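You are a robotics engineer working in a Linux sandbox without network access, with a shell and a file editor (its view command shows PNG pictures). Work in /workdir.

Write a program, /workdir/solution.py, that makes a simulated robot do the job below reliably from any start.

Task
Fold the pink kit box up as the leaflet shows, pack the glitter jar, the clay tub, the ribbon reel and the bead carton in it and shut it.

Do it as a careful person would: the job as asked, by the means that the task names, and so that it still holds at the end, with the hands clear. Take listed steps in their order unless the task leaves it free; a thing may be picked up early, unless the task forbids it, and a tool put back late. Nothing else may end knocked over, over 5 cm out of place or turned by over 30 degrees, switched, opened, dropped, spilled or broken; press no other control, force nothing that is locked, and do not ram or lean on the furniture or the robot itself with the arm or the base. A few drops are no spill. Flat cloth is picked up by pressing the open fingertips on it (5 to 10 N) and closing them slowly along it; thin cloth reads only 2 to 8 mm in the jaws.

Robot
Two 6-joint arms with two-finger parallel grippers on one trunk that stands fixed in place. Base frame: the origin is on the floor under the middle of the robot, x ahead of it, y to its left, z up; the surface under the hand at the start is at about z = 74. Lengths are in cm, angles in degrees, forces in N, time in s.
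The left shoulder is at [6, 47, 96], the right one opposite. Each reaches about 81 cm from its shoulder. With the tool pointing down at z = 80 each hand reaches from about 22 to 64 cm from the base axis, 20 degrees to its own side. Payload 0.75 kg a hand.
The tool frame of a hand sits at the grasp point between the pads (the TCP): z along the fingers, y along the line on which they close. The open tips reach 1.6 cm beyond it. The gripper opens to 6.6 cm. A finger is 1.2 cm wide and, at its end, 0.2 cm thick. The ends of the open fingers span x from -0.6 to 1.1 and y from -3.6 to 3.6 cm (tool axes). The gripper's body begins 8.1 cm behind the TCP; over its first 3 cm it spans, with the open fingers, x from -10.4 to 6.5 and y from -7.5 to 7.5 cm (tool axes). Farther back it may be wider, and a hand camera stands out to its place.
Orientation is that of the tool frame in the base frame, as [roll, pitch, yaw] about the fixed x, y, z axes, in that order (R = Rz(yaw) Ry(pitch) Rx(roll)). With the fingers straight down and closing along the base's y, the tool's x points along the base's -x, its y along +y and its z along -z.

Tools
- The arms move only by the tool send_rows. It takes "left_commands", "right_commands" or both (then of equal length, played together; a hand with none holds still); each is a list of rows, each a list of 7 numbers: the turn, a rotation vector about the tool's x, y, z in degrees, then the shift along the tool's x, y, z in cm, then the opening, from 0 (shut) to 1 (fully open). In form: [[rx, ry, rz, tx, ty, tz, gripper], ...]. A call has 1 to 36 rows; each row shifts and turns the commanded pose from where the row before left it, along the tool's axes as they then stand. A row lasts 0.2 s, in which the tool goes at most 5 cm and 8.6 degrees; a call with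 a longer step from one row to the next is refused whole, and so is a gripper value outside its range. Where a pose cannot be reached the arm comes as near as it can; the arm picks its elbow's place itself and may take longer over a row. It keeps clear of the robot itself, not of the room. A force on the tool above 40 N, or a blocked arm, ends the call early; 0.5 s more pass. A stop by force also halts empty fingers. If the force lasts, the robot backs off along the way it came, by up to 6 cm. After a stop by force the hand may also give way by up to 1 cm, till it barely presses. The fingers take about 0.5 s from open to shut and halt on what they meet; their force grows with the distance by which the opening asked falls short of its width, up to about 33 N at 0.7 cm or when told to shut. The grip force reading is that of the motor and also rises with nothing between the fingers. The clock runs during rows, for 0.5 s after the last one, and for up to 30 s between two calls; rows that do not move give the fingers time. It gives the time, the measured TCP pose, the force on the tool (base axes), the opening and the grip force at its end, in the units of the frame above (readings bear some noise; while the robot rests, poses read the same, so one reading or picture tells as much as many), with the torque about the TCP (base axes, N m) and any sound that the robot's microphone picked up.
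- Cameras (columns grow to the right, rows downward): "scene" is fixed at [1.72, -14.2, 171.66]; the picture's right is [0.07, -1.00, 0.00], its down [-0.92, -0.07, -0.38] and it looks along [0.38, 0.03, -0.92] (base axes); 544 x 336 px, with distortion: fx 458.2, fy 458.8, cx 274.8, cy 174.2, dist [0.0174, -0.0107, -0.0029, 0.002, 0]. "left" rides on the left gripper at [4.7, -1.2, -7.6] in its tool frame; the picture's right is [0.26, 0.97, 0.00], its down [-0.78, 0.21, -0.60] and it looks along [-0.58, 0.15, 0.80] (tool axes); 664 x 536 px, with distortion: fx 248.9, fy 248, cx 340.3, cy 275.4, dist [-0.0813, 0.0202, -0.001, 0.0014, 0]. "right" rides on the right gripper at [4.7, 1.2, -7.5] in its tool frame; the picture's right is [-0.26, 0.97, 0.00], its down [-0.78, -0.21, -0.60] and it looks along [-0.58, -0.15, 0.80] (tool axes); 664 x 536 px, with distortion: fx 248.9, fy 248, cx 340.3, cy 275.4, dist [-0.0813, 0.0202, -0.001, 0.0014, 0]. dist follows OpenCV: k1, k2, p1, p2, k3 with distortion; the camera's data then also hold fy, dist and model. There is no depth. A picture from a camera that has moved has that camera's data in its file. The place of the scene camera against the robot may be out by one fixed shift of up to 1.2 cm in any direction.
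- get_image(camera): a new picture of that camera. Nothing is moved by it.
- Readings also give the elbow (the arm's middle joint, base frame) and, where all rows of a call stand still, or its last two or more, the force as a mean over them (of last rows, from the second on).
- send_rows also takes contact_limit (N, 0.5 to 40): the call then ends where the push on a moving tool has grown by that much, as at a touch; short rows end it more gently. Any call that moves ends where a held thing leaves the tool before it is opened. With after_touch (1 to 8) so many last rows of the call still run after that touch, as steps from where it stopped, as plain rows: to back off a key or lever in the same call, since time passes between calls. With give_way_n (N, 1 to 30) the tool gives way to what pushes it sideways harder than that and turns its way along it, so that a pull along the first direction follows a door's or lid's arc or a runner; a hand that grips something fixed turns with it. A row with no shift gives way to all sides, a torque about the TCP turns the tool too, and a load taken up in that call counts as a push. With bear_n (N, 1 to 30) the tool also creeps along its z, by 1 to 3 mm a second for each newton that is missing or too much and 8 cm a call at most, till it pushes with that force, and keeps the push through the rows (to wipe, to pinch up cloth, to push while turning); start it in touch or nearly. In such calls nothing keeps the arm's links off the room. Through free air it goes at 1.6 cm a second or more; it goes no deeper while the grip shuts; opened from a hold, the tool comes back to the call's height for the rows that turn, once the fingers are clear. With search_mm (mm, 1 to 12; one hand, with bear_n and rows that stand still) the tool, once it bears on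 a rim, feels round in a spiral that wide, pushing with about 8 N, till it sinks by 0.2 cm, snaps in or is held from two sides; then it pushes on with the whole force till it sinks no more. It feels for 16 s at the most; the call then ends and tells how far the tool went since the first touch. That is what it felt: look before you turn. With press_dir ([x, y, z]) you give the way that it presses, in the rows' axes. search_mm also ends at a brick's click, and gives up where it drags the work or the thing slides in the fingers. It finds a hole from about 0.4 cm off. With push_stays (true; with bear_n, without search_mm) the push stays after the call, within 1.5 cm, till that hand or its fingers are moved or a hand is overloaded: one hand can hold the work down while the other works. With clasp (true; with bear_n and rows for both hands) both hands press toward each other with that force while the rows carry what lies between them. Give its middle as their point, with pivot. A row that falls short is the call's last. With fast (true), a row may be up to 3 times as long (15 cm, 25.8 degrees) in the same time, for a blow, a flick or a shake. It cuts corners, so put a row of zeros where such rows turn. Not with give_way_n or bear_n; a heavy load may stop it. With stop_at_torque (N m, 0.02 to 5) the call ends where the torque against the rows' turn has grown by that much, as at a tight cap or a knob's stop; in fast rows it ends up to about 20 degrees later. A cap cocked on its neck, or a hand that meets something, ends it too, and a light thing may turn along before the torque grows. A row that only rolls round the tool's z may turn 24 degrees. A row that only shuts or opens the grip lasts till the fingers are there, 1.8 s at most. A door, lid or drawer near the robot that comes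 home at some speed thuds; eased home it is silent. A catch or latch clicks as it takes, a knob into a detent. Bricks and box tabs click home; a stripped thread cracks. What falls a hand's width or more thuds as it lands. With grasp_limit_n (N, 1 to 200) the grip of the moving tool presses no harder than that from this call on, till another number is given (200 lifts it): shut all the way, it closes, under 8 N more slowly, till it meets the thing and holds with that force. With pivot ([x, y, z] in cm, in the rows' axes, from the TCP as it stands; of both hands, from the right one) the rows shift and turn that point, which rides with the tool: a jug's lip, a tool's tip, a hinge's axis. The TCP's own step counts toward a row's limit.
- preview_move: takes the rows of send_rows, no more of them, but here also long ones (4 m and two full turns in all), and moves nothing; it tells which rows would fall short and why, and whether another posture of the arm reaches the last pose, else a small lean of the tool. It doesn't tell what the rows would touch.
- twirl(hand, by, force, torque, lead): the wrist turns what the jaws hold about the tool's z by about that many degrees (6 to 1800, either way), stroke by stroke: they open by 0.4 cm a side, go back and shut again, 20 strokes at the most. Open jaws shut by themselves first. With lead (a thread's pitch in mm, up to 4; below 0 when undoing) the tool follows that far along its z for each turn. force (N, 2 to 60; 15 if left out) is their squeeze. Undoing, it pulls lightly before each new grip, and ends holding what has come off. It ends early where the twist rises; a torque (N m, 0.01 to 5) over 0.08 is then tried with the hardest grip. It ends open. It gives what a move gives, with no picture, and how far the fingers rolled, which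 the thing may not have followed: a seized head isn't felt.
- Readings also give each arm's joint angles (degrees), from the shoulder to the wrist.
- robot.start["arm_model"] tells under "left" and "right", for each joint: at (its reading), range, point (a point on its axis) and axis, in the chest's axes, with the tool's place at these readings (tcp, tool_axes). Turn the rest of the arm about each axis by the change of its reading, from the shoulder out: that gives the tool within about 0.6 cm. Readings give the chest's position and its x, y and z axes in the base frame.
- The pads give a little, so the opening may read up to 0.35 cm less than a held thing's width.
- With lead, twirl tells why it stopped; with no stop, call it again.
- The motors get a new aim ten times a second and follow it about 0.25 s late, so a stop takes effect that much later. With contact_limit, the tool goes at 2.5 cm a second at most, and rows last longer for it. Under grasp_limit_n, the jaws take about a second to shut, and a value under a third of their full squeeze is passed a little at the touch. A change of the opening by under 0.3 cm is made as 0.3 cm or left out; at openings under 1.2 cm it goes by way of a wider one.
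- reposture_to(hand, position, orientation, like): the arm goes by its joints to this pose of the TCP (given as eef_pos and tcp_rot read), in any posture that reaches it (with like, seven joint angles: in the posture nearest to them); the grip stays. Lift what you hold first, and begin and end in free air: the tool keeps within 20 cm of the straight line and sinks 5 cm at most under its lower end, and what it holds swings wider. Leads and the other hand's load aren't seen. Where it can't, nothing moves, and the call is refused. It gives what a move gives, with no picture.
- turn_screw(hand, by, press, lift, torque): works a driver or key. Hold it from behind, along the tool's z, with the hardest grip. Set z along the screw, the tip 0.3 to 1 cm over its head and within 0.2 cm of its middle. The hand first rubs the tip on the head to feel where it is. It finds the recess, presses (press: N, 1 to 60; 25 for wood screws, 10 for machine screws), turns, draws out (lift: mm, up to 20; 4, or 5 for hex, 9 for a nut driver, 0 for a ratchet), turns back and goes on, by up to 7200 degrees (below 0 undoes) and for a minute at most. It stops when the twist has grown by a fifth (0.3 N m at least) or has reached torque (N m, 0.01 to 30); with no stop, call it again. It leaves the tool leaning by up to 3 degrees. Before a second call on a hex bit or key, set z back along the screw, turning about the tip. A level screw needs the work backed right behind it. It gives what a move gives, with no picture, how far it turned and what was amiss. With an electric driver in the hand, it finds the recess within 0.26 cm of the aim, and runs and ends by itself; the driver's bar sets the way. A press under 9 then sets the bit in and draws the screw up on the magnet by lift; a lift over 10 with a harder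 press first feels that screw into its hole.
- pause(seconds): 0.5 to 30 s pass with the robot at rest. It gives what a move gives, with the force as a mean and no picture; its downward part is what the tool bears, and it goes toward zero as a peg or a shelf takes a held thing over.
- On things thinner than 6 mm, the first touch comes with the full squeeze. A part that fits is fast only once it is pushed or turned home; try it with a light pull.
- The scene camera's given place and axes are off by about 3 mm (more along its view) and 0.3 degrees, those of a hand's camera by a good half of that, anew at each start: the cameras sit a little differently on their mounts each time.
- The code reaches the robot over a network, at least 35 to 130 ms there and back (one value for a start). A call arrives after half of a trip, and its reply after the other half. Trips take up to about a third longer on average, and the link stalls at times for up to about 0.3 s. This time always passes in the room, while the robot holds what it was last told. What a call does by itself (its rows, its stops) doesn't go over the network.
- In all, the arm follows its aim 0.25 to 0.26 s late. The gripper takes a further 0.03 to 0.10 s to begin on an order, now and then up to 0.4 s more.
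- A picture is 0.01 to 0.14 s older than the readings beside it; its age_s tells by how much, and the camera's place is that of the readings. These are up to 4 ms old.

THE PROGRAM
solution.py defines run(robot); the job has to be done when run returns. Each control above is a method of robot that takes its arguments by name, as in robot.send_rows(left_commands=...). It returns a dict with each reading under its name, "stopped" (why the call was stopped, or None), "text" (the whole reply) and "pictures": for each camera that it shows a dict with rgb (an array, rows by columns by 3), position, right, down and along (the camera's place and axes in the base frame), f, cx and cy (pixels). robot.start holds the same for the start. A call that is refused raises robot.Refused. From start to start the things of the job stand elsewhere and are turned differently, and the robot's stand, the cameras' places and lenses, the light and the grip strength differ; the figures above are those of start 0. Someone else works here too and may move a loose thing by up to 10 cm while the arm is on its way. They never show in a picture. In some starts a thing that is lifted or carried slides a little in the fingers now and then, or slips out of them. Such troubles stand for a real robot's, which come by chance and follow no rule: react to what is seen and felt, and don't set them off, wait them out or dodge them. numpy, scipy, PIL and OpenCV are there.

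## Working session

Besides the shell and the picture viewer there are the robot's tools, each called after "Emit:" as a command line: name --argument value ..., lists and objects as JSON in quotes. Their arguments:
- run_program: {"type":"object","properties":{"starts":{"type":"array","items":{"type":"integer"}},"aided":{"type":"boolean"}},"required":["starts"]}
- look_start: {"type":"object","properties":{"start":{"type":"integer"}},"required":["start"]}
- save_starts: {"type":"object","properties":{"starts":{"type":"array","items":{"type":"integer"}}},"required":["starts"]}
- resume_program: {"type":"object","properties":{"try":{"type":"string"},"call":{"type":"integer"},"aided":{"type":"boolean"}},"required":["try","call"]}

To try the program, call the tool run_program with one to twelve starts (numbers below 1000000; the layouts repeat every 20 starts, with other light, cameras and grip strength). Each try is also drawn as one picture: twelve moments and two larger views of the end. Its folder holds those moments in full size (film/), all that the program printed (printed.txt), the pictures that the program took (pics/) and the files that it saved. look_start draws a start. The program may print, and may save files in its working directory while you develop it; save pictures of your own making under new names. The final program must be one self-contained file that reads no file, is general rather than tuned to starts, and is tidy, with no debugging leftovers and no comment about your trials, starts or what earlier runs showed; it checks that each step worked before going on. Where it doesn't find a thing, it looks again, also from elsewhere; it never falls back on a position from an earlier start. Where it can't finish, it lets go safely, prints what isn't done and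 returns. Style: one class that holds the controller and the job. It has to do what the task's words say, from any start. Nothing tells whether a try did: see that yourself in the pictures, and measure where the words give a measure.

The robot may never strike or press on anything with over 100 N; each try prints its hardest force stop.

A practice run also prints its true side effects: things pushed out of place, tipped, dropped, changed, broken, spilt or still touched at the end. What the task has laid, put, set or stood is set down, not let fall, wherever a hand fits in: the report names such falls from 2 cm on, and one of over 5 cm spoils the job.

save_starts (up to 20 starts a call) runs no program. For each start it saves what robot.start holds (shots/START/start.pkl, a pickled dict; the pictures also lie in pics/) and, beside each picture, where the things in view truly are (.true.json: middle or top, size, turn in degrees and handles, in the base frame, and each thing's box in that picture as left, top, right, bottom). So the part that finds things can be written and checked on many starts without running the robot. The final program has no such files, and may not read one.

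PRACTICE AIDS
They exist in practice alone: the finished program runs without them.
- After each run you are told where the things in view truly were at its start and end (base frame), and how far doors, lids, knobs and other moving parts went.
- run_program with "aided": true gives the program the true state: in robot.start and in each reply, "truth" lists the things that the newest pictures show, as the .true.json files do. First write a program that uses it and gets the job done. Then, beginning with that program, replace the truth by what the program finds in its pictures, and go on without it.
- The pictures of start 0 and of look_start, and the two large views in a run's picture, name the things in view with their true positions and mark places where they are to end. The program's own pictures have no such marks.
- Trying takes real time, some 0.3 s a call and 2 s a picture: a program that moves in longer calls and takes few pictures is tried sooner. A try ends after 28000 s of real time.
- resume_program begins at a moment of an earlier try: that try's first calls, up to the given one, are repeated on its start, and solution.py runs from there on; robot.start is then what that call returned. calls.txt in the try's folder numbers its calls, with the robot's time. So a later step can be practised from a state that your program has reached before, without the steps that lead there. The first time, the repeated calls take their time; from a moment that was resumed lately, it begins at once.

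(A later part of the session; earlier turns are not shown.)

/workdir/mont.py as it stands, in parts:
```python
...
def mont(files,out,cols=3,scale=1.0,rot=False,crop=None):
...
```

```bash
cd /workdir && sed -n 400,770p new/d_steps.py
```

```text
            self.slack = min(self.slack, 8 * (0.8 - abs(aslant)))
            option = self.choose("left", lambda o: sum(self.roll_path(*o)[:parts], []), list(product((0, 10, 20, 30), (1, -1))))
            path, tips = self.roll_path(*option), [self.spot("base", 0, y, HALF) for y in (-2, -4, -6)]
            return path, self.plan_pin("right", tips, 10, sum(path[:parts], [])[:-15:-2], things=self.standing())

        path, pin = self.arrange(plan, usual)
        self.park("left")
        self.approach("right", pin)
        self.approach("left", [stop[:3] for stop in path[0][:2]])
        self.angle["front"], self.clicks = 50.0, 0
        self.play({"left": path[0][1:]}, step=1, swing=4)
        return path

    def sweep_front(self):
        """Crease the front wall so far that it stays above the goods, and the box can come nearer to the left hand."""
        sweep = self.start_roll(1, (33, -15, 0))[0]
        self.wait(4)
        self.play({"left": [stop[:3] for stop in sweep[-2:2:-1]]})
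        self.shift("left", 6 * UP + self.axes[:, 1])
        self.unpin("right")

    def roll_front(self):
        """Roll the front wall over the ears, squeeze it and press its tabs home.

        The hand rocks as it squeezes, which lifts the tabs over the base on the way to their slots.
        """
        _, over, squeeze = self.start_roll(3, (33, -9, 0))
        self.work_through("left", over, step=1, swing=4)
        for lower in (0, 0.3, 0.6, 0.9):
            self.work_through("left", [(pos - lower * UP, *rest) for pos, *rest in squeeze], step=0.2, swing=2, grasp_limit_n=25)
            if self.width("left") < 1.2:
                break
        self.press_tabs(squeeze[-1][0] + 0.8 * UP)
        self.unpin("right")

    def press_tabs(self, grip):
        """Hold the double wall lightly and push down, so that the inner wall slides till its tabs click."""
        for force in (16, 20, 24):
            self.work_through("left", [(None, None, 1.3), (grip, None, 1.3)], step=0.3)
            self.clamp("left", 12, 0.6, 1.3)
            self.move("left", vec(*grip[:2], self.pose("left")[0][2] - 0.4), push=-force * UP, step=0.1)
            self.wait(2)
            self.move("left", self.pose("left")[0] + 0.1 * UP)
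            if self.clicks:
                break
        self.leave_hold("left")

    def standing(self):
        """Points on the board, the goods and those parts of the box that stand up."""
        card = np.vstack([self.card(), self.card(edges=True)])
        return np.vstack([self.obstacles, card[card[:, 2] > TABLE + 2.5]])

    def raise_front(self):
        def crease(_):
            if self.angle["front"] > 14:
                self.sweep_front()
            else:
                self.hoist("front", [(0, 9.3), (-4, 9.3)], 50, (33, -15, 0))

        def lock(_):
            if not self.hemmed():
                return self.roll_front()
            self.angle.update(LOCKED)
            hold = self.arrange(lambda: self.best_path("left", lambda o: [self.front_hold(*o)], HOLDS)[0], (33, -10, 0))
            self.park("right")
            self.take_hold("left", hold)
            self.press_tabs(hold[0])

        self.repeat("raise the front wall", lambda: self.angle["front"] > 38, crease, {"front": (0, 66)}, 7)
        self.repeat("lock the front wall", lambda: self.hemmed() and self.clicks, lock, {"front": (0, 96), "top": (0, 96), "inner": (0, 102)}, 6,
                    [LOCKED, dict(front=52, top=54, inner=35), dict(front=52, top=45, inner=0)])
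        self.angle.update(LOCKED)

    # ---------------------------------------------------------------- the lid, its wings and its flap

    def lid_grip(self, panel, x, y, flip, opening, angles, slant=0, out=0):
        """The right hand's pose on the faces of a part of the lid, from the lid's far end."""
        rot, _ = self.frame(panel, angles)
        grip = tool_axes(turn(rot[:, 2] * slant) @ rot[:, 1], rot[:, 2] * flip)
        return self.spot(panel, x, y, 0, angles) - grip[:, 2] * (TIP + out), grip, opening

    def raise_back(self):
        """Tip the box forward till its lid is off the table, take the lid by its flap and bend the back wall upright.

        The back ears are checked first: one that stands out would jam the wall.
        """
        sag = 0

        def tipped(angle, pose):
            place, edge = self.where(), self.spot("base", 0, 7.8, -HALF)
            self.axes = self.axes @ turn([-angle, 0, 0])
            self.origin = edge + self.axes @ vec(0, -7.8, HALF)
            result = pose()
            self.put(place)
            return result

        def flap(flip, wall, opening, out=0):
            lid = self.angle["lid"] if opening else np.interp(wall, [0, 30], [self.angle["lid"], 12])
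            return self.lid_grip("flap", 0, -27.3, flip, opening, dict(back=wall, lid=lid), out=out)

        def make(flip):
            first = self.angle["back"] - sag
            return [tipped(18, lambda: flap(flip, first, 5.0, out)) for out in (4.7, 0)] + [
                tipped(18 - 3 * k, lambda: flap(flip, first + (30 - first) * k / 6, 0.0)) for k in range(1, 7)] + [
                flap(flip, wall, 0.0) for wall in range(40, 91, 10)]

        def plan():
            holds = self.best_path("left", lambda o: [tipped(angle, lambda: self.front_hold(*o)) for angle in range(0, 19, 3)], HOLDS)
            self.slack = min(self.slack, self.clearance(self.card(angles=dict(back=20), edges=True)) + 1)
            return holds, self.choose("right", make, (1, -1), holds[:1])

        def act(attempt):
            nonlocal sag
            sag = (2, 7, 2, 12)[attempt % 4]
            self.survey(dict.fromkeys(("back ear+", "back ear-"), (48, 102)))
            self.fold_ear("back ear+")
            self.fold_ear("back ear-")
            holds, flip = self.arrange(plan, (35, -8, 0))
            path = make(flip)
            self.park("right")
            self.take_hold("left", holds[0])
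            self.travel("right", path[0][0] + 2 * UP, *path[0][1:])
            self.play({"left": holds[1:]}, step=1, swing=3)
            self.play({"right": path[:2]}, free=True)
            self.clamp("right", 30, 0.08, 0.6)
            for hold, stop in zip(holds[-2::-1], path[2:8]):
                self.play({"left": [hold], "right": [stop]}, step=3, swing=8)
            self.move("left", push=-12 * UP)
            self.play({"right": path[8:]}, swing=6)
            self.wait(10)
            self.play({"right": path[-2:8:-1]})
            self.angle.update(back=42.0, lid=self.angle["lid"] / 3)
            self.play({"right": [flap(flip, 46, 4.0), flap(flip, 46, 4.0, 5)]})
            self.leave_hold("left")

        self.repeat("raise the back wall", lambda: self.angle["back"] > 30, act, {"back": (0, 60), "lid": (0, 54)}, 6)

    def fold_wing(self, panel):
        sign = 1 if panel[-1] == "+" else -1

        def at(flip, angle, opening, out=0):
            return self.lid_grip(panel, sign * 10.8, -23.2, flip, opening, {panel: angle}, sign * 33, out)

        def make(flip):
            first = self.angle[panel]
            return [at(flip, first, 5.0, 4), at(flip, first, 5.0)] + [at(flip, angle, 0.0) for angle in np.linspace(first, 157, 9)[1:]]

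        def back(flip):
            return [at(flip, *stop) for stop in ((130, 0.0), (110, 0.0), (90, 0.0), (90, 1.6), (90, 1.6, 5))]

        def act(_):
            self.bend(make, (1, -1), (35, -6, -26 * sign), 30, 6, back)
            self.angle[panel] = 87.0

        self.repeat("fold a wing in", lambda: self.angle[panel] > 80, act, {panel: (0, 102), "back": (18, 60), "flap": (-18, 9)}, 5)

    def fold_flap(self):
        """The flap is left well short of square, so that it presses on the front wall and keeps the lid shut."""
        def at(flip, angle, wall, lid, opening, out=0):
            return self.lid_grip("flap", 0, -27.8, flip, opening, dict(flap=angle, back=wall, lid=lid), out=out)

        def states():
            first = vec(self.angle["flap"], self.angle["back"], self.angle["lid"])
            return first, vec(105, 22, min(first[2], 25)), vec(60, min(first[1], 38), min(first[2], 40))

        def make(flip):
            first, bent, _ = states()
            return [at(flip, *first, 5.0, 4.7), at(flip, *first, 5.0)] + [
                at(flip, *first + (bent - first) * np.minimum(s * vec(1, 1.3, 1.3), 1), 0.0) for s in np.linspace(0, 1, 9)[1:]]

        def back(flip):
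            _, bent, last = states()
            return [at(flip, *bent + s * (last - bent), 0.0) for s in (0.35, 0.7, 1)] + [at(flip, *last, 2.5), at(flip, *last, 2.5, 4.7)]

        def act(_):
            self.bend(make, (1, -1), (35, -6, 0), 30, 5, back)
            self.angle.update(zip(("flap", "back", "lid"), states()[2]))

        self.repeat("fold the flap", lambda: self.angle["flap"] > 46, act, {"flap": (-18, 90), "back": (18, 60), "lid": (-6, 60)}, 4)

    # ---------------------------------------------------------------- packing

    def in_box(self, name):
        """Where one of the goods stands, in the box's axes."""
        return ((self.goods[name][0] - self.origin) @ self.axes)[:2]

    def packed(self, name):
        """Whether one of the goods is in the box, out of the way of the wings and the flap."""
        (x, y), radius = self.in_box(name), GOODS[name][0] / 2
        return abs(x) + radius < 7.9 and -8 < y - radius and y + radius < 5.6

    def slot_for(self, name):
        """The free spot in the box that is nearest to the one meant for this thing."""
        radius = GOODS[name][0] / 2
        spots = np.array(list(product(np.arange(-3.4, 3.5, 0.2), np.arange(radius - 6.4, 5.0 - radius, 0.2))))
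        merit = -np.linalg.norm(spots - SLOTS[name], axis=1)
        for other in GOODS:
            if other != name and abs(self.in_box(other)).max() < 8:
                apart = np.linalg.norm((spots - self.in_box(other)) * (0.8, 1), axis=1) - radius - GOODS[other][0] / 2
                merit += 20 * np.minimum(apart - 0.6, 0)
        return self.spot("base", *spots[merit.argmax()], HALF)

    def plan_carry(self, name):
        """Stops of the left hand: over a thing, round it, over it again, over its slot and down in it."""
        (foot, yaw), slot, (length, width, *_) = self.goods[name], self.slot_for(name), GOODS[name]
        x, _, z = self.axes.T
        swivels = (0, 30, -30, 60, -60, 90) if length == width else sorted((yaw - self.where()[2] + k) % 360 - 180 for k in (90, 270, 0, 180))

        def make(option):
            lean, swivel, flip = option
            down = turn(-x * lean) @ tool_axes(-z, x * flip)
            up = turn(UP * swivel) @ down
            pick, place = (point + UP * (0.5 + 1.1 * cs(lean)[1] + TIP * cs(lean)[0]) for point in (foot, slot))
            high = TABLE + 5.6 - foot[2]
            return [(pick + 5 * UP, up, SPAN), (pick, up, SPAN), (pick + high * UP, up, width),
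                    (place + (high + foot[2] - slot[2]) * UP, down, width), (place, down, width + 1)]

        card, others = self.card(edges=True), [other for other in GOODS if other != name and not self.packed(other)]
        things = np.vstack([self.things_around(others), card[card[:, 2] > TABLE + 5.5]])
        things = things[things[:, 2] > BOARD + 0.1]
        return self.best_path("left", make, product((0, 10, 20, 30, 40), [s for s in swivels if abs(s) < 136], (1, -1)), things=things)

    def carry(self, name):
        """Take one of the goods, where a last look shows it, and set it down in the box."""
        length, width, _, _, _, force = GOODS[name]
        self.park("right")
        for _ in range(3):
            self.travel("left", *self.plan_carry(name)[0])
            before, found = self.goods[name], self.spot_good(self.snap("left"), name)
            if found:
                self.goods[name] = found
            else:
                self.find_goods()
            if np.linalg.norm(self.goods[name][0] - before[0]) < 0.6:
                break
        path = self.plan_carry(name)
        self.travel("left", *path[0])
        self.move("left", *path[1], step=0.5, contact_limit=12)
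        self.clamp("left", force, width - 0.6, length + 0.5)
        try:
            self.move("left", path[2][0], step=1)
            self.move("left", *path[3][:2], step=2.5)
            self.move("left", path[4][0] + 0.8 * UP, step=0.5, contact_limit=12)
        except Slipped:
            raise
        except Unfinished:
            pass
        self.set_down(path[4][0][2])

    def set_down(self, height):
        """Lower what the left hand holds till it stands, and leave it there."""
        with suppress(Unfinished):
            self.move("left", vec(*self.aim["left"][0][:2], height - 0.15), step=0.3, contact_limit=10)
        self.move("left", self.pose("left")[0] + 0.15 * UP, opening=min(SPAN, self.width("left") + 1.0))
        self.shift("left", -6 * self.aim["left"][1][:, 2])

    def pack(self):
        trouble = "they do not stay in it"
        for attempt in range(12):
            self.find_goods()
            waiting = [name for name in GOODS if not self.packed(name)]
            if not waiting:
                return
            try:
                self.arrange(lambda: self.plan_carry(waiting[0]), (32, -5, 6))
                self.carry(waiting[0])
            except Unfinished as reason:
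                trouble = reason
                self.let_go("left")
            self.survey()
        raise Unfinished(f"could not pack the goods: {trouble}")

    # ---------------------------------------------------------------- shutting

    def shut(self):
        return self.angle["back"] > 78 and self.angle["back"] + self.angle["lid"] > 173

    def push_path(self, flip):
        """The right hand's way as it pushes the lid over from behind: up to it, the wall up, the lid over, and backing the box.

        A lid that is creased already is pushed at its crease, or it would dip its wings into the back ears.
        """
        x, y, z = self.axes.T
        wall, lid = self.angle["back"], min(self.angle["lid"], 57)

        def at(wall, lid, along, tilt, width=0.0, force=0, off=0.0):
            tip, across = self.spot("lid", 2, -12.14 - along, -0.25 - off, dict(back=wall, lid=lid)), turn(-x * tilt) @ z
            rot = tool_axes(np.cross(across, x), across * flip)
            return tip - across * width / 2 - rot[:, 2] * TIP, rot, width, -force * UP

        def raising(angle, off=0.0):
            along = max(np.interp(lid, [16, 28], [10, 0.3]), np.interp(angle, [20, 52], [8, 0.3]))
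            return at(angle, lid, along, np.interp(angle + lid, [45, 90, 110], [12, 20, 32]), off=off)

        pos, rot, width, _ = raising(wall, 2)
        folding = [at(90, angle, *(np.interp(angle, [20, 57], ends) for ends in ([10, 5.1], [32, 65], [0, 6.5])), 3)
                   for angle in np.linspace(lid, 57, 5)[1:] if lid < 45]
        return [(pos - 5 * y, rot, width), (pos, rot, width), *map(raising, np.linspace(wall, 90, 5)), *folding, at(90, 57, 5.1, 46.4, 6.1, 3)]

    def tuck_path(self, tilt, along, flip):
        """The left hand's way as it pinches the lid's front corner to bend the flap, lowers it into the box and presses the lid home."""
        x, y, z = self.axes.T
        first = self.angle["flap"]

        def at(middle, way, width, force=0):
            rot = tool_axes(way * cs(tilt)[0] + x * cs(tilt)[1], np.cross(x, way) * flip)
            return middle - way * 0.6 * cs(tilt)[1] - rot[:, 2] * TIP, rot, width, -force * UP

        def corner(lid, flap, past=0.0, reach=2.2, back=0.0, extra=0.0):
            angles = dict(back=90, lid=lid)
            _, inward, down = self.frame("lid", angles)[0].T
            (cosine, sine), point = cs(flap / 2), self.spot("lid", along, -26.4, 0, angles)
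            way = down * cosine + inward * sine
            middle = point + way * (reach * sine - back) + inward * past
            return at(middle, turn(-x * 2.5 * back) @ way, 2 * (reach * cosine + HALF * sine) + extra)

        def press(height, lean, width, force=0):
            return at(self.spot("base", along, 4.0, height) + turn(-x * lean) @ y * width / 2, turn(-x * lean) @ -z, width, force)

        return [corner(57, first, 0, 2.4, 4.5, 1), corner(59, first, 0, 2.4, 0, 0.3)] + [corner(*stop) for stop in (
            (61, first + 10, 0.6), (63, max(85, first + 12), 1.0), (65, 100, 1.2), (67, 110, 1.2), (72, 110, 1.2), (76, 110, 1.2),
            (80, 108, 1.0))] + [press(6.7, 15, 5), press(4.6, 0, 5.5, 8)]

    def shut_lid(self):
        """The right hand pushes the lid over while the left steadies the box; then the left tucks the flap in."""
        def steady(flip):
            x, y, z = self.axes.T
            rot = turn(-x * 40) @ tool_axes(-z, x * flip)
            pos = self.spot("base", 0, 7.6, 4.65) - turn(-x * 40) @ y * 0.6 - rot[:, 2] * TIP
            return [(pos + 4 * z, rot, 0.0), (pos + 0.5 * z, rot, 0.0), (pos, rot, 0.0, -14 * z)]

        def plan():
            push = self.best_path("right", self.push_path, (1, -1))
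            pin = self.best_path("left", steady, (1, -1), push[-1:])
            return push, pin, self.best_path("left", lambda o: self.tuck_path(*o), product((0, 12, 24), (-2, -4), (1, -1)), push[-1:])

        def act(_):
            self.fold_flap()
            push, pin, tuck = self.arrange(plan, (34, -7, 6))
            y = self.axes[:, 1]
            self.park("right")
            self.approach("left", pin)
            self.approach("right", push[:2])
            self.play({"right": push[2:7]})
            self.play({"right": push[7:]}, step=1)
            self.angle.update(back=90.0, lid=57.0)
            self.shift("left", 0.8 * UP + y)
            self.shift("left", 3 * UP + 4 * y)
            self.travel("left", *tuck[0][:3])
            self.move("left", grasp_limit_n=25)
            self.work_through("left", tuck[1:3], step=0.7)
            self.move("right", push=2 * y - 3 * UP)
            self.work_through("left", tuck[3:-2], step=0.7)
            if self.pose("left")[0][2] > tuck[-3][0][2] + 1.0:
                raise Unfinished("the flap came down on the front wall")
            self.move("right", push=-3 * UP)
            self.work_through("left", tuck[-2:], step=0.7)
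            self.wait(8)
            self.shift("left", 6 * UP + 3 * y)
            self.shift("right", 2 * UP - y)
            self.shift("right", 6 * UP)
            self.angle.update(back=88.0, lid=93.0, flap=85.0)

        self.repeat("shut the lid", self.shut, act, {"back": (30, 96), "lid": (0, 102), "flap": (0, 99)}, 5,
                    [dict(back=52, lid=55, flap=62), dict(back=45, lid=10, flap=60), dict(back=52, lid=57, flap=10)])
```

Emit:
resume_program --try "065_start50" --call 426 --aided true

```text
start 50: the program ran to its end; ended at 1527 s after 371 calls; force stops 0; side effects: none; picture: runs/066_start50/film.png
truly, at the start (base frame, cm): pink kit box middle [44.7, -21.9, 74.1], turned -173.0 degrees; glitter jar middle [47.1, 10.8, 76.5], turned -83.0 degrees; pink kit box inside top [44.7, -22.1, 74.3], turned -173.0 degrees; clay tub middle [48.1, 2.9, 76.4], turned -83.0 degrees; ribbon reel middle [37.2, 9.6, 75.9], turned -83.0 degrees; bead carton middle [38.2, 1.6, 76.0], turned -83.0 degrees; pink kit box right side middle [33.8, -23.2, 74.1], turned to 0.0 degrees (shut 90.0, open 0.0); pink kit box right front ear middle [32.7, -13.1, 74.1], turned to -0.0 degrees (shut 90.0, open 0.0); pink kit box front wall middle [43.5, -12.0, 74.1], turned to -0.0 degrees (shut 90.0, open 0.0); pink kit box wall top middle [43.2, -9.5, 74.1], turned to -0.0 degrees (shut 90.0, open 0.0); pink kit box inner wall middle [42.9, -6.9, 74.1], turned to 0.0 degrees (shut 90.0, open 0.0); pink kit box right back ear middle [35.0, -33.0, 74.1], turned to 0.0 degrees (shut 90.0, open 0.0); pink kit box back wall middle [45.8, -31.8, 74.1], turned to -0.0 degrees (shut 90.0, open 0.0); pink kit box left side middle [55.5, -20.6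, 74.1], turned to 0.0 degrees (shut 90.0, open 0.0); pink kit box left front ear middle [54.3, -10.5, 74.1], turned to -0.0 degrees (shut 90.0, open 0.0); pink kit box left back ear middle [56.6, -30.4, 74.1], turned to 0.0 degrees (shut 90.0, open 0.0)
truly, at the end (base frame, cm): pink kit box middle [33.6, -12.0, 74.1], turned 174.0 degrees; pink kit box inside top [33.6, -12.2, 74.3], turned 174.0 degrees; pink kit box lid middle [33.5, -12.8, 78.7], turned to 92.4 degrees (shut 90.0, open 0.0); pink kit box wall top middle [34.3, -4.7, 78.7], turned to 83.4 degrees (shut 90.0, open 0.0); pink kit box left lid wing middle [41.7, -13.2, 77.0], turned to 88.9 degrees (shut 90.0, open 0.0); pink kit box left side middle [42.2, -12.9, 76.4], turned to 89.5 degrees (shut 90.0, open 0.0); pink kit box lid flap middle [34.2, -5.5, 77.0], turned to 87.1 degrees (shut 90.0, open 0.0); pink kit box back wall middle [32.8, -19.8, 76.4], turned to 87.1 degrees (shut 90.0, open 0.0); pink kit box inner wall middle [34.2, -5.1, 76.5], turned to 95.7 degrees (shut 90.0, open 0.0); pink kit box front wall middle [34.3, -4.4, 76.4], turned to 89.4 degrees (shut 90.0, open 0.0); pink kit box right lid wing middle [25.3, -11.7, 77.0], turned to 89.2 degrees (shut 90.0, open 0.0); pink kit box right side middle [24.9, -11.2, 76.4], turned to 89.5 degrees (shut 90.0, open 0.0); kit goods board middle [42.7, 6.2, 74.4], turned -83.0 degrees; leaflet middle [74.8, -24.6, 87.3], turned -94.0 degrees
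truly, parts that move: pink kit box right side turns from 90 (shut) to 0 (open) degrees: 0 at the start, 0 to 144.3 on the way, 89.5 at the end; pink kit box right front ear turns from 90 (shut) to 0 (open) degrees: -0 at the start, -23 to 147.8 on the way, 89.6 at the end; pink kit box front wall turns from 90 (shut) to 0 (open) degrees: -0 at the start, -2.7 to 91 on the way, 89.4 at the end; pink kit box wall top turns from 90 (shut) to 0 (open) degrees: -0 at the start, -0.1 to 96.8 on the way, 83.4 at the end; pink kit box inner wall turns from 90 (shut) to 0 (open) degrees: 0 at the start, 0 to 108.3 on the way, 95.7 at the end; pink kit box right back ear turns from 90 (shut) to 0 (open) degrees: 0 at the start, -23 to 148.1 on the way, 89.3 at the end; pink kit box back wall turns from 90 (shut) to 0 (open) degrees: -0 at the start, -1.3 to 90.6 on the way, 87.1 at the end; pink kit box left side turns from 90 (shut) to 0 (open) degrees: 0 at the start, 0 to 145.8 on the way, 89.5 at the end
```

View /workdir/runs/066_start50/film.png

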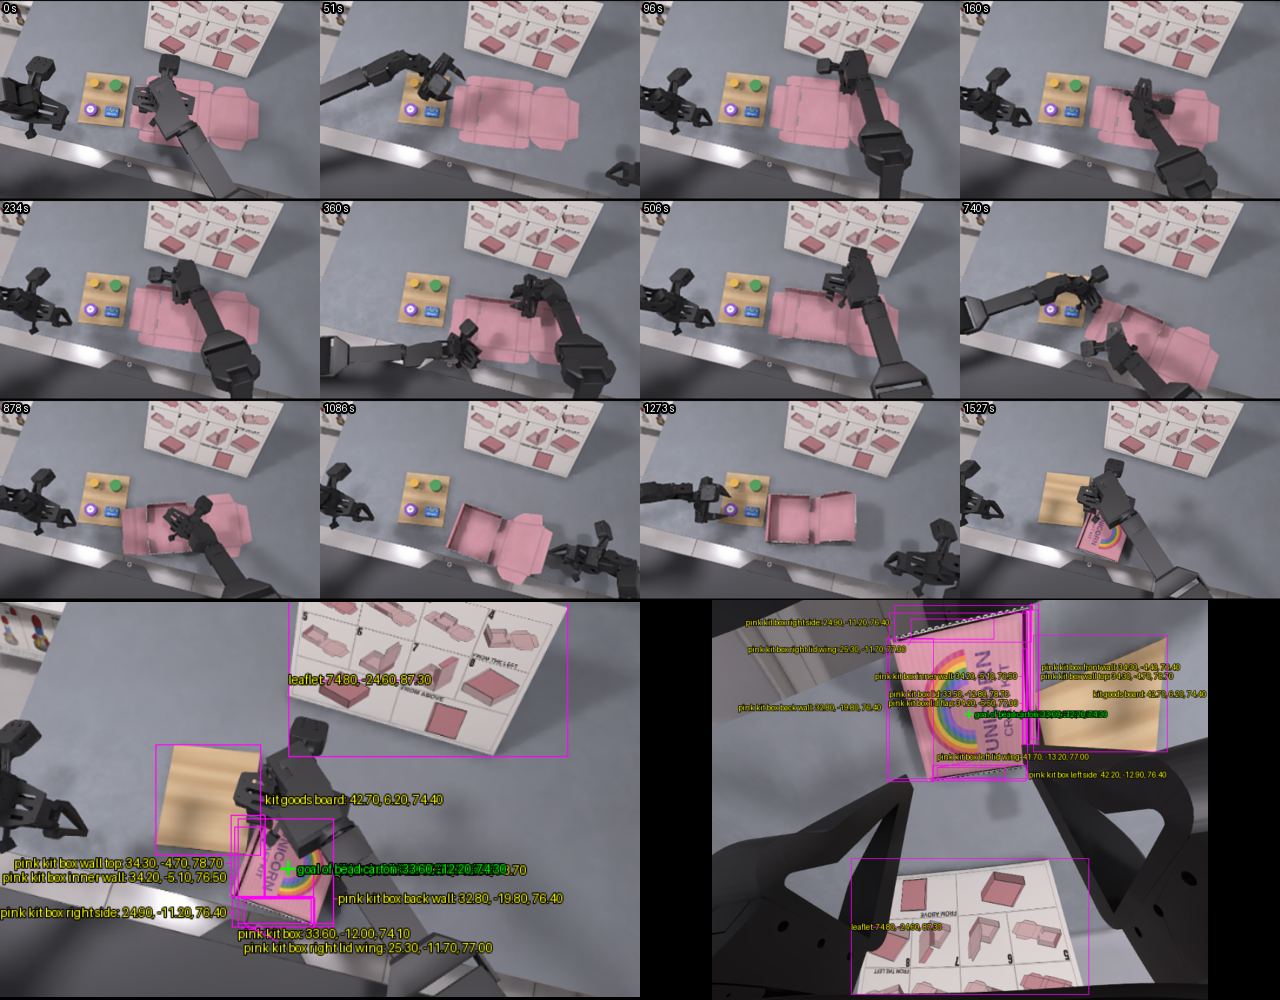

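```bash
cd /workdir && ./lg 066_start50 | cut -c1-220 | head -70; cp -r new new_066
```

```text
== 066_start50

FROM 065_start50 426 0.1 P[34 -15.5 -6 ] #440; #475 click, click #486 FW=90/89 WT=36/80 IW=59/99; #490 B+=87/87 B-=88/87; #523 BW=42/43 LID=1/0; #549 BW=41/42 FL=1/-0 W+=89/89; P[39 -12.5 12 ] #565 ; #591 BW=40/41 FL=-5/
DONE
```

```bash
cd /workdir && ./mk && (N=6 timeout 560 python3 dry.py 10 2>&1 | tail -5 | cut -c1-300); cat new/[a-e]_*.py > solution.py && python3 -m py_compile solution.py && wc -l solution.py && (python3 -m pyflakes solution.py 2>/dev/null || true)
```

```text
PLACE bend [ 39.  -12.5  12. ] clear 0.3 l:(-4,20,1) goods 1.9 r:1 stand 2.9 2s
PLACE pack [ 34.  -12.5   6. ] clear 0.4 l:(30,0,-1) ease 2.1 1s
PLACE shut_lid [ 34.  -12.5  -6. ] clear 0.3 r:1 all 2.5 l:1 goods 3.5 l:(12,-2,1) ease 1.1 1s
DONE
== 10 143s
1740 solution.py
```

Emit:
run_program --starts '[70,63,66,68,71]'

```text
start 70: the program ran to its end; ended at 1559 s after 824 calls; force stops 0; side effects: none; picture: runs/067_start70/film.png
truly, at the start (base frame, cm): pink kit box middle [44.7, -21.9, 74.1], turned -173.0 degrees; glitter jar middle [47.1, 10.8, 76.5], turned -83.0 degrees; pink kit box inside top [44.7, -22.1, 74.3], turned -173.0 degrees; clay tub middle [48.1, 2.9, 76.4], turned -83.0 degrees; ribbon reel middle [37.2, 9.6, 75.9], turned -83.0 degrees; bead carton middle [38.2, 1.6, 76.0], turned -83.0 degrees; kit goods board middle [42.7, 6.2, 74.4], turned -83.0 degrees; pink kit box inner wall middle [42.9, -6.9, 74.1], turned to 0.0 degrees (shut 90.0, open 0.0); pink kit box wall top middle [43.2, -9.5, 74.1], turned to -0.0 degrees (shut 90.0, open 0.0); pink kit box right side middle [33.8, -23.2, 74.1], turned to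 0.0 degrees (shut 90.0, open 0.0); pink kit box right front ear middle [32.7, -13.1, 74.1], turned to -0.0 degrees (shut 90.0, open 0.0); pink kit box front wall middle [43.5, -12.0, 74.1], turned to -0.0 degrees (shut 90.0, open 0.0); pink kit box right back ear middle [35.0, -33.0, 74.1], turned to 0.0 degrees (shut 90.0, open 0.0); pink kit box back wall middle [45.8, -31.8, 74.1], turned to -0.0 degrees (shut 90.0, open 0.0); pink kit box left front ear middle [54.3, -10.5, 74.1], turned to -0.0 degrees (shut 90.0, open 0.0); pink kit box left side middle [55.5, -20.6, 74.1], turned to 0.0 degrees (shut 90.0, open 0.0)
truly, at the end (base frame, cm): pink kit box middle [34.1, -12.5, 74.1], turned 171.0 degrees; pink kit box inside top [34.1, -12.6, 74.3], turned 171.0 degrees; kit goods board middle [42.7, 6.2, 74.4], turned -83.0 degrees; pink kit box wall top middle [35.3, -5.2, 78.7], turned to 82.7 degrees (shut 90.0, open 0.0); pink kit box front wall middle [35.3, -4.9, 76.4], turned to 89.4 degrees (shut 90.0, open 0.0); pink kit box inner wall middle [35.2, -5.6, 76.5], turned to 96.3 degrees (shut 90.0, open 0.0); pink kit box lid flap middle [35.1, -6.0, 76.7], turned to 86.1 degrees (shut 90.0, open 0.0); pink kit box right side middle [25.5, -11.1, 76.4], turned to 89.5 degrees (shut 90.0, open 0.0); pink kit box right lid wing middle [25.9, -11.6, 76.8], turned to 88.5 degrees (shut 90.0, open 0.0); pink kit box lid middle [34.0, -13.2, 78.6], turned to 93.5 degrees (shut 90.0, open 0.0); pink kit box back wall middle [32.9, -20.1, 76.4], turned to 87.2 degrees (shut 90.0, open 0.0); pink kit box left side middle [42.7, -13.9, 76.4], turned to 89.5 degrees (shut 90.0, open 0.0)
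truly, parts that move: pink kit box inner wall turns from 90 (shut) to 0 (open) degrees: 0 at the start, 0 to 107.4 on the way, 96.3 at the end; pink kit box wall top turns from 90 (shut) to 0 (open) degrees: -0 at the start, -0.1 to 97.6 on the way, 82.7 at the end; pink kit box right side turns from 90 (shut) to 0 (open) degrees: 0 at the start, 0 to 143.7 on the way, 89.5 at the end; pink kit box right front ear turns from 90 (shut) to 0 (open) degrees: -0 at the start, -21.2 to 148.3 on the way, 89.6 at the end; pink kit box front wall turns from 90 (shut) to 0 (open) degrees: -0 at the start, -2 to 91.1 on the way, 89.4 at the end; pink kit box right back ear turns from 90 (shut) to 0 (open) degrees: 0 at the start, -21.2 to 148.5 on the way, 89.4 at the end; pink kit box back wall turns from 90 (shut) to 0 (open) degrees: -0 at the start, -1.3 to 90.6 on the way, 87.2 at the end; pink kit box left front ear turns from 90 (shut) to 0 (open) degrees: -0 at the start, -19.2 to 147.2 on the way, 89.6 at the end
The box is folded, packed and shut.

start 63: the program ran to its end; ended at 1427 s after 798 calls; force stops 0; side effects: none; picture: runs/067_start63/film.png
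truly, at the start (base frame, cm): pink kit box middle [33.4, -11.8, 74.1], turned 144.0 degrees; glitter jar middle [41.1, 19.3, 76.5], turned -104.0 degrees; pink kit box inside top [33.3, -11.9, 74.3], turned 144.0 degrees; clay tub middle [39.2, 11.5, 76.4], turned -104.0 degrees; ribbon reel middle [31.4, 21.6, 75.9], turned -104.0 degrees; bead carton middle [29.5, 13.9, 76.0], turned -104.0 degrees; kit goods board middle [35.3, 16.6, 74.4], turned -104.0 degrees; pink kit box right side middle [24.5, -5.4, 74.1], turned to 0.0 degrees (shut 90.0, open 0.0); pink kit box right front ear middle [30.5, 2.8, 74.1], turned to -0.0 degrees (shut 90.0, open 0.0); pink kit box right back ear middle [18.8, -13.4, 74.1], turned to 0.0 degrees (shut 90.0, open 0.0); pink kit box front wall middle [39.2, -3.7, 74.1], turned to -0.0 degrees (shut 90.0, open 0.0); pink kit box back wall middle [27.6, -19.8, 74.1], turned to -0.0 degrees (shut 90.0, open 0.0); pink kit box wall top middle [40.7, -1.6, 74.1], turned to -0.0 degrees (shut 90.0, open 0.0); pink kit box inner wall middle [42.2, 0.4, 74.1], turned to 0.0 degrees (shut 90.0, open 0.0); pink kit box left side middle [42.2, -18.2, 74.1], turned to 0.0 degrees (shut 90.0, open 0.0); pink kit box left front ear middle [48.2, -9.9, 74.1], turned to -0.0 degrees (shut 90.0, open 0.0)
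truly, at the end (base frame, cm): pink kit box inside top [34.4, -6.7, 74.3], turned -173.0 degrees; kit goods board middle [35.3, 16.6, 74.4], turned -104.0 degrees; pink kit box wall top middle [33.5, 0.8, 78.7], turned to 83.4 degrees (shut 90.0, open 0.0); pink kit box front wall middle [33.4, 1.1, 76.4], turned to 89.4 degrees (shut 90.0, open 0.0); pink kit box inner wall middle [33.5, 0.4, 76.5], turned to 95.6 degrees (shut 90.0, open 0.0); pink kit box lid flap middle [33.6, -0.1, 76.8], turned to 86.5 degrees (shut 90.0, open 0.0); pink kit box back wall middle [35.4, -14.2, 76.4], turned to 87.2 degrees (shut 90.0, open 0.0); pink kit box lid middle [34.5, -7.2, 78.6], turned to 93.0 degrees (shut 90.0, open 0.0); pink kit box right side middle [25.8, -7.6, 76.4], turned to 89.5 degrees (shut 90.0, open 0.0); pink kit box right lid wing middle [26.3, -8.0, 76.9], turned to 89.0 degrees (shut 90.0, open 0.0); pink kit box left side middle [43.0, -5.4, 76.4], turned to 89.5 degrees (shut 90.0, open 0.0)
truly, parts that move: pink kit box right side turns from 90 (shut) to 0 (open) degrees: 0 at the start, 0 to 144.9 on the way, 89.5 at the end; pink kit box right front ear turns from 90 (shut) to 0 (open) degrees: -0 at the start, -24.7 to 145 on the way, 89.6 at the end; pink kit box right back ear turns from 90 (shut) to 0 (open) degrees: 0 at the start, -24.7 to 148.1 on the way, 89.3 at the end; pink kit box front wall turns from 90 (shut) to 0 (open) degrees: -0 at the start, -1.5 to 92 on the way, 89.4 at the end; pink kit box back wall turns from 90 (shut) to 0 (open) degrees: -0 at the start, -5 to 90.5 on the way, 87.2 at the end; pink kit box wall top turns from 90 (shut) to 0 (open) degrees: -0 at the start, -0.3 to 97.6 on the way, 83.4 at the end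; pink kit box inner wall turns from 90 (shut) to 0 (open) degrees: 0 at the start, -0.1 to 107 on the way, 95.6 at the end; pink kit box left side turns from 90 (shut) to 0 (open) degrees: 0 at the start, -0.2 to 144.9 on the way, 89.5 at the end
The box is folded, packed and shut.

start 66: the program ran to its end; ended at 1379 s after 774 calls; force stops 0; side effects: none; picture: runs/067_start66/film.png
truly, at the start (base frame, cm): pink kit box middle [33.5, -14.7, 74.1], turned -167.0 degrees; glitter jar middle [38.7, 19.4, 76.5], turned -83.0 degrees; pink kit box inside top [33.5, -14.9, 74.3], turned -167.0 degrees; clay tub middle [39.8, 11.4, 76.4], turned -83.0 degrees; ribbon reel middle [28.8, 18.1, 75.9], turned -83.0 degrees; bead carton middle [29.9, 10.1, 76.0], turned -83.0 degrees; pink kit box front wall middle [31.2, -5.1, 74.1], turned to -0.0 degrees (shut 90.0, open 0.0); pink kit box wall top middle [30.7, -2.6, 74.1], turned to -0.0 degrees (shut 90.0, open 0.0); pink kit box left side middle [44.1, -12.3, 74.1], turned to 0.0 degrees (shut 90.0, open 0.0); pink kit box inner wall middle [30.1, -0.1, 74.1], turned to 0.0 degrees (shut 90.0, open 0.0); pink kit box left front ear middle [41.8, -2.4, 74.1], turned to -0.0 degrees (shut 90.0, open 0.0); pink kit box right side middle [22.9, -17.2, 74.1], turned to 0.0 degrees (shut 90.0, open 0.0); pink kit box right front ear middle [20.6, -7.3, 74.1], turned to -0.0 degrees (shut 90.0, open 0.0); pink kit box back wall middle [35.8, -24.4, 74.1], turned to -0.0 degrees (shut 90.0, open 0.0); kit goods board middle [34.3, 14.8, 74.4], turned -83.0 degrees; pink kit box left back ear middle [46.4, -21.9, 74.1], turned to 0.0 degrees (shut 90.0, open 0.0)
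truly, at the end (base frame, cm): pink kit box inside top [33.6, -5.4, 74.3], turned -171.0 degrees; kit goods board middle [34.3, 14.8, 74.4], turned -83.0 degrees; pink kit box wall top middle [32.4, 2.0, 78.7], turned to 83.0 degrees (shut 90.0, open 0.0); pink kit box front wall middle [32.3, 2.4, 76.4], turned to 89.4 degrees (shut 90.0, open 0.0); pink kit box inner wall middle [32.5, 1.7, 76.5], turned to 96.1 degrees (shut 90.0, open 0.0); pink kit box lid flap middle [32.5, 1.2, 76.9], turned to 86.8 degrees (shut 90.0, open 0.0); pink kit box lid middle [33.7, -5.9, 78.7], turned to 92.7 degrees (shut 90.0, open 0.0); pink kit box back wall middle [34.8, -12.9, 76.4], turned to 87.2 degrees (shut 90.0, open 0.0); pink kit box left side middle [42.1, -3.9, 76.4], turned to 89.5 degrees (shut 90.0, open 0.0); pink kit box right side middle [25.0, -6.6, 76.4], turned to 89.5 degrees (shut 90.0, open 0.0); pink kit box right lid wing middle [25.5, -6.9, 77.0], turned to 89.2 degrees (shut 90.0, open 0.0)
truly, parts that move: pink kit box front wall turns from 90 (shut) to 0 (open) degrees: -0 at the start, -2.9 to 91.2 on the way, 89.4 at the end; pink kit box wall top turns from 90 (shut) to 0 (open) degrees: -0 at the start, -0.1 to 97.4 on the way, 83 at the end; pink kit box left side turns from 90 (shut) to 0 (open) degrees: 0 at the start, 0 to 144.6 on the way, 89.5 at the end; pink kit box inner wall turns from 90 (shut) to 0 (open) degrees: 0 at the start, 0 to 107.8 on the way, 96.1 at the end; pink kit box left front ear turns from 90 (shut) to 0 (open) degrees: -0 at the start, -23.6 to 147.5 on the way, 89.6 at the end; pink kit box right side turns from 90 (shut) to 0 (open) degrees: 0 at the start, 0 to 143.2 on the way, 89.5 at the end; pink kit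 box right front ear turns from 90 (shut) to 0 (open) degrees: -0 at the start, -19.8 to 148.5 on the way, 89.6 at the end; pink kit box back wall turns from 90 (shut) to 0 (open) degrees: -0 at the start, -1.3 to 90.5 on the way, 87.2 at the end
The box is folded, packed and shut.

start 68: the program ran to its end; ended at 1437 s after 799 calls; force stops 0; side effects: none; picture: runs/067_start68/film.png
truly, at the start (base frame, cm): pink kit box middle [37.3, -12.7, 74.1], turned -169.0 degrees; glitter jar middle [40.3, 19.1, 76.5], turned -96.0 degrees; pink kit box inside top [37.3, -12.9, 74.3], turned -169.0 degrees; clay tub middle [39.4, 11.1, 76.4], turned -96.0 degrees; ribbon reel middle [30.4, 20.2, 75.9], turned -96.0 degrees; bead carton middle [29.5, 12.2, 76.0], turned -96.0 degrees; kit goods board middle [34.9, 15.6, 74.4], turned -96.0 degrees; pink kit box right front ear middle [24.7, -4.7, 74.1], turned to -0.0 degrees (shut 90.0, open 0.0); pink kit box front wall middle [35.5, -3.0, 74.1], turned to -0.0 degrees (shut 90.0, open 0.0); pink kit box wall top middle [35.0, -0.4, 74.1], turned to -0.0 degrees (shut 90.0, open 0.0); pink kit box inner wall middle [34.6, 2.1, 74.1], turned to 0.0 degrees (shut 90.0, open 0.0); pink kit box right side middle [26.6, -14.7, 74.1], turned to 0.0 degrees (shut 90.0, open 0.0); pink kit box left front ear middle [46.2, -0.7, 74.1], turned to -0.0 degrees (shut 90.0, open 0.0); pink kit box right back ear middle [28.4, -24.4, 74.1], turned to 0.0 degrees (shut 90.0, open 0.0); pink kit box left side middle [48.0, -10.7, 74.1], turned to 0.0 degrees (shut 90.0, open 0.0); pink kit box back wall middle [39.1, -22.5, 74.1], turned to -0.0 degrees (shut 90.0, open 0.0)
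truly, at the end (base frame, cm): pink kit box middle [34.8, -6.1, 74.1], turned -179.0 degrees; pink kit box inside top [34.8, -6.2, 74.3], turned -179.0 degrees; kit goods board middle [34.9, 15.6, 74.4], turned -96.0 degrees; pink kit box wall top middle [34.6, 1.3, 78.7], turned to 81.3 degrees (shut 90.0, open 0.0); pink kit box front wall middle [34.6, 1.6, 76.4], turned to 89.4 degrees (shut 90.0, open 0.0); pink kit box inner wall middle [34.7, 0.9, 76.5], turned to 97.7 degrees (shut 90.0, open 0.0); pink kit box lid flap middle [34.7, 0.5, 76.2], turned to 84.5 degrees (shut 90.0, open 0.0); pink kit box right back ear middle [28.8, -13.5, 76.4], turned to 89.4 degrees (shut 90.0, open 0.0); pink kit box back wall middle [34.9, -13.8, 76.4], turned to 87.5 degrees (shut 90.0, open 0.0); pink kit box lid middle [34.8, -6.7, 78.3], turned to 95.1 degrees (shut 90.0, open 0.0); pink kit box right side middle [26.1, -6.2, 76.4], turned to 89.7 degrees (shut 90.0, open 0.0); pink kit box right lid wing middle [26.6, -6.7, 76.6], turned to 89.4 degrees (shut 90.0, open 0.0); pink kit box left side middle [43.4, -5.9, 76.4], turned to 89.6 degrees (shut 90.0, open 0.0)
truly, parts that move: pink kit box right front ear turns from 90 (shut) to 0 (open) degrees: -0 at the start, -28.2 to 147.7 on the way, 89.6 at the end; pink kit box front wall turns from 90 (shut) to 0 (open) degrees: -0 at the start, -2.5 to 90.8 on the way, 89.4 at the end; pink kit box wall top turns from 90 (shut) to 0 (open) degrees: -0 at the start, -0.1 to 97.5 on the way, 81.3 at the end; pink kit box inner wall turns from 90 (shut) to 0 (open) degrees: 0 at the start, -0.1 to 109.7 on the way, 97.7 at the end; pink kit box right side turns from 90 (shut) to 0 (open) degrees: 0 at the start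, 0 to 146.7 on the way, 89.7 at the end; pink kit box left front ear turns from 90 (shut) to 0 (open) degrees: -0 at the start, -20.2 to 148.7 on the way, 89.6 at the end; pink kit box right back ear turns from 90 (shut) to 0 (open) degrees: 0 at the start, -28.2 to 147.8 on the way, 89.4 at the end; pink kit box left side turns from 90 (shut) to 0 (open) degrees: 0 at the start, 0 to 143.3 on the way, 89.6 at the end
The box is folded, packed and shut.

start 71: the program ran to its end; ended at 1461 s after 829 calls; force stops 0; side effects: none; picture: runs/067_start71/film.png
truly, at the start (base frame, cm): pink kit box middle [35.1, -15.4, 74.1], turned 176.0 degrees; glitter jar middle [38.7, 20.5, 76.5], turned -89.0 degrees; pink kit box inside top [35.1, -15.6, 74.3], turned 176.0 degrees; clay tub middle [38.9, 12.5, 76.4], turned -89.0 degrees; ribbon reel middle [28.7, 20.2, 75.9], turned -89.0 degrees; bead carton middle [28.9, 12.2, 76.0], turned -89.0 degrees; kit goods board middle [33.8, 16.4, 74.4], turned -89.0 degrees; pink kit box front wall middle [35.9, -5.5, 74.1], turned to -0.0 degrees (shut 90.0, open 0.0); pink kit box wall top middle [36.1, -2.9, 74.1], turned to -0.0 degrees (shut 90.0, open 0.0); pink kit box right side middle [24.3, -14.5, 74.1], turned to 0.0 degrees (shut 90.0, open 0.0); pink kit box inner wall middle [36.3, -0.4, 74.1], turned to 0.0 degrees (shut 90.0, open 0.0); pink kit box right front ear middle [25.1, -4.4, 74.1], turned to -0.0 degrees (shut 90.0, open 0.0); pink kit box left side middle [46.0, -16.2, 74.1], turned to 0.0 degrees (shut 90.0, open 0.0); pink kit box left front ear middle [46.8, -6.1, 74.1], turned to -0.0 degrees (shut 90.0, open 0.0); pink kit box back wall middle [34.4, -25.3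, 74.1], turned to -0.0 degrees (shut 90.0, open 0.0); pink kit box right back ear middle [23.5, -24.4, 74.1], turned to 0.0 degrees (shut 90.0, open 0.0)
truly, at the end (base frame, cm): pink kit box middle [35.6, -5.7, 74.1], turned -178.0 degrees; pink kit box inside top [35.6, -5.9, 74.3], turned -178.0 degrees; kit goods board middle [33.8, 16.3, 74.4], turned -89.0 degrees; pink kit box wall top middle [35.3, 1.6, 78.7], turned to 82.0 degrees (shut 90.0, open 0.0); pink kit box front wall middle [35.3, 1.9, 76.4], turned to 89.4 degrees (shut 90.0, open 0.0); pink kit box inner wall middle [35.3, 1.2, 76.5], turned to 97.0 degrees (shut 90.0, open 0.0); pink kit box right back ear middle [29.8, -13.3, 76.4], turned to 89.4 degrees (shut 90.0, open 0.0); pink kit box back wall middle [35.9, -13.5, 76.4], turned to 87.3 degrees (shut 90.0, open 0.0); pink kit box lid middle [35.6, -6.4, 78.5], turned to 94.0 degrees (shut 90.0, open 0.0); pink kit box right side middle [26.9, -6.1, 76.4], turned to 89.6 degrees (shut 90.0, open 0.0); pink kit box right lid wing middle [27.4, -6.5, 76.8], turned to 89.6 degrees (shut 90.0, open 0.0); pink kit box left side middle [44.3, -5.4, 76.4], turned to 89.6 degrees (shut 90.0, open 0.0)
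truly, parts that move: pink kit box front wall turns from 90 (shut) to 0 (open) degrees: -0 at the start, -3.6 to 91.5 on the way, 89.4 at the end; pink kit box wall top turns from 90 (shut) to 0 (open) degrees: -0 at the start, -0.1 to 97.4 on the way, 82 at the end; pink kit box right side turns from 90 (shut) to 0 (open) degrees: 0 at the start, 0 to 144.3 on the way, 89.6 at the end; pink kit box inner wall turns from 90 (shut) to 0 (open) degrees: 0 at the start, 0 to 107.1 on the way, 97 at the end; pink kit box right front ear turns from 90 (shut) to 0 (open) degrees: -0 at the start, -23 to 147.3 on the way, 89.6 at the end; pink kit box left side turns from 90 (shut) to 0 (open) degrees: 0 at the start, 0 to 144.7 on the way, 89.6 at the end; pink kit box left front ear turns from 90 (shut) to 0 (open) degrees: -0 at the start, -8.1 to 148 on the way, 89.6 at the end; pink kit box back wall turns from 90 (shut) to 0 (open) degrees: -0 at the start, -1.1 to 90.6 on the way, 87.3 at the end
The box is folded, packed and shut.
```

```bash
cd /workdir && cat new/[a-e]_*.py | cmp - solution.py && echo same && ls runs | tail -7 && ls runs/067_start70 && ls runs/067_start70/film && ls runs/067_start70/pics | tail -30 | tr '\n' ' '; cat mont.py | head -30
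```

```text
same
065_start57
066_start50
067_start63
067_start66
067_start68
067_start70
067_start71
calls.txt
film
film.png
pics
printed.txt
solution.py
00_0s.png
01_50s.png
02_87s.png
03_157s.png
04_225s.png
05_358s.png
06_503s.png
07_775s.png
08_913s.png
09_1126s.png
10_1318s.png
11_1559s.png
765_left.json 765_left.png 782_left.json 782_left.png 783_right.json 783_right.png 784_right.json 784_right.png 790_left.json 790_left.png 793_left.json 793_left.png 810_left.json 810_left.png 811_right.json 811_right.png 812_right.json 812_right.png 827_left.json 827_left.png 828_right.json 828_right.png 844_left.json 844_left.png 845_right.json 845_right.png 883_left.json 883_left.png 884_right.json 884_right.png import cv2,numpy as np,sys
def mont(files,out,cols=3,scale=1.0,rot=False,crop=None):
    ims=[]
    for f in files:
        im=cv2.imread(f) if isinstance(f,str) else f
        if crop: im=im[crop[1]:crop[3],crop[0]:crop[2]]
        if rot: im=np.ascontiguousarray(im[::-1,::-1])
        im=cv2.resize(im,None,fx=scale,fy=scale,interpolation=cv2.INTER_AREA if scale<1 else cv2.INTER_CUBIC)
        if isinstance(f,str): cv2.putText(im,f.split('/')[-1][:-4],(4,14),0,0.5,(0,255,255),1)
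        ims.append(im)
    H=max(i.shape[0] for i in ims);W=max(i.shape[1] for i in ims)
    cols=min(cols,len(ims)); rows=-(-len(ims)//cols); M=np.zeros((rows*H,cols*W,3),np.uint8)
    for k,im in enumerate(ims): M[k//cols*H:k//cols*H+im.shape[0],k%cols*W:k%cols*W+im.shape[1]]=im
    cv2.imwrite(out,M)
if __name__=='__main__':
    mont(sys.argv[3:],'v/a.png',int(sys.argv[1]),float(sys.argv[2]))
```

```bash
cd /workdir && cat > chk.py <<'EOF'
import sys,glob,re,cv2,numpy as np
from mont import mont
ims=[]
for run in sys.argv[1:]:
    fs=sorted(glob.glob(f'runs/{run}/pics/*_right.png'),key=lambda f:int(re.findall(r'(\d+)_right',f)[0]))
    for f in fs[-3:]:
        im=cv2.imread(f)[0:400,120:560].copy(); cv2.putText(im,run+' '+f.split('/')[-1][:-4],(4,16),0,0.55,(0,255,255),1); ims.append(im)
n=len(ims)//3
ims=[ims[3*k+j] for j in range(3) for k in range(n)]
mont(ims,'v/a.png',n,0.7)
EOF
python3 chk.py 067_start70 067_start63 067_start66 067_start68 067_start71
```

```text
(no output)
```

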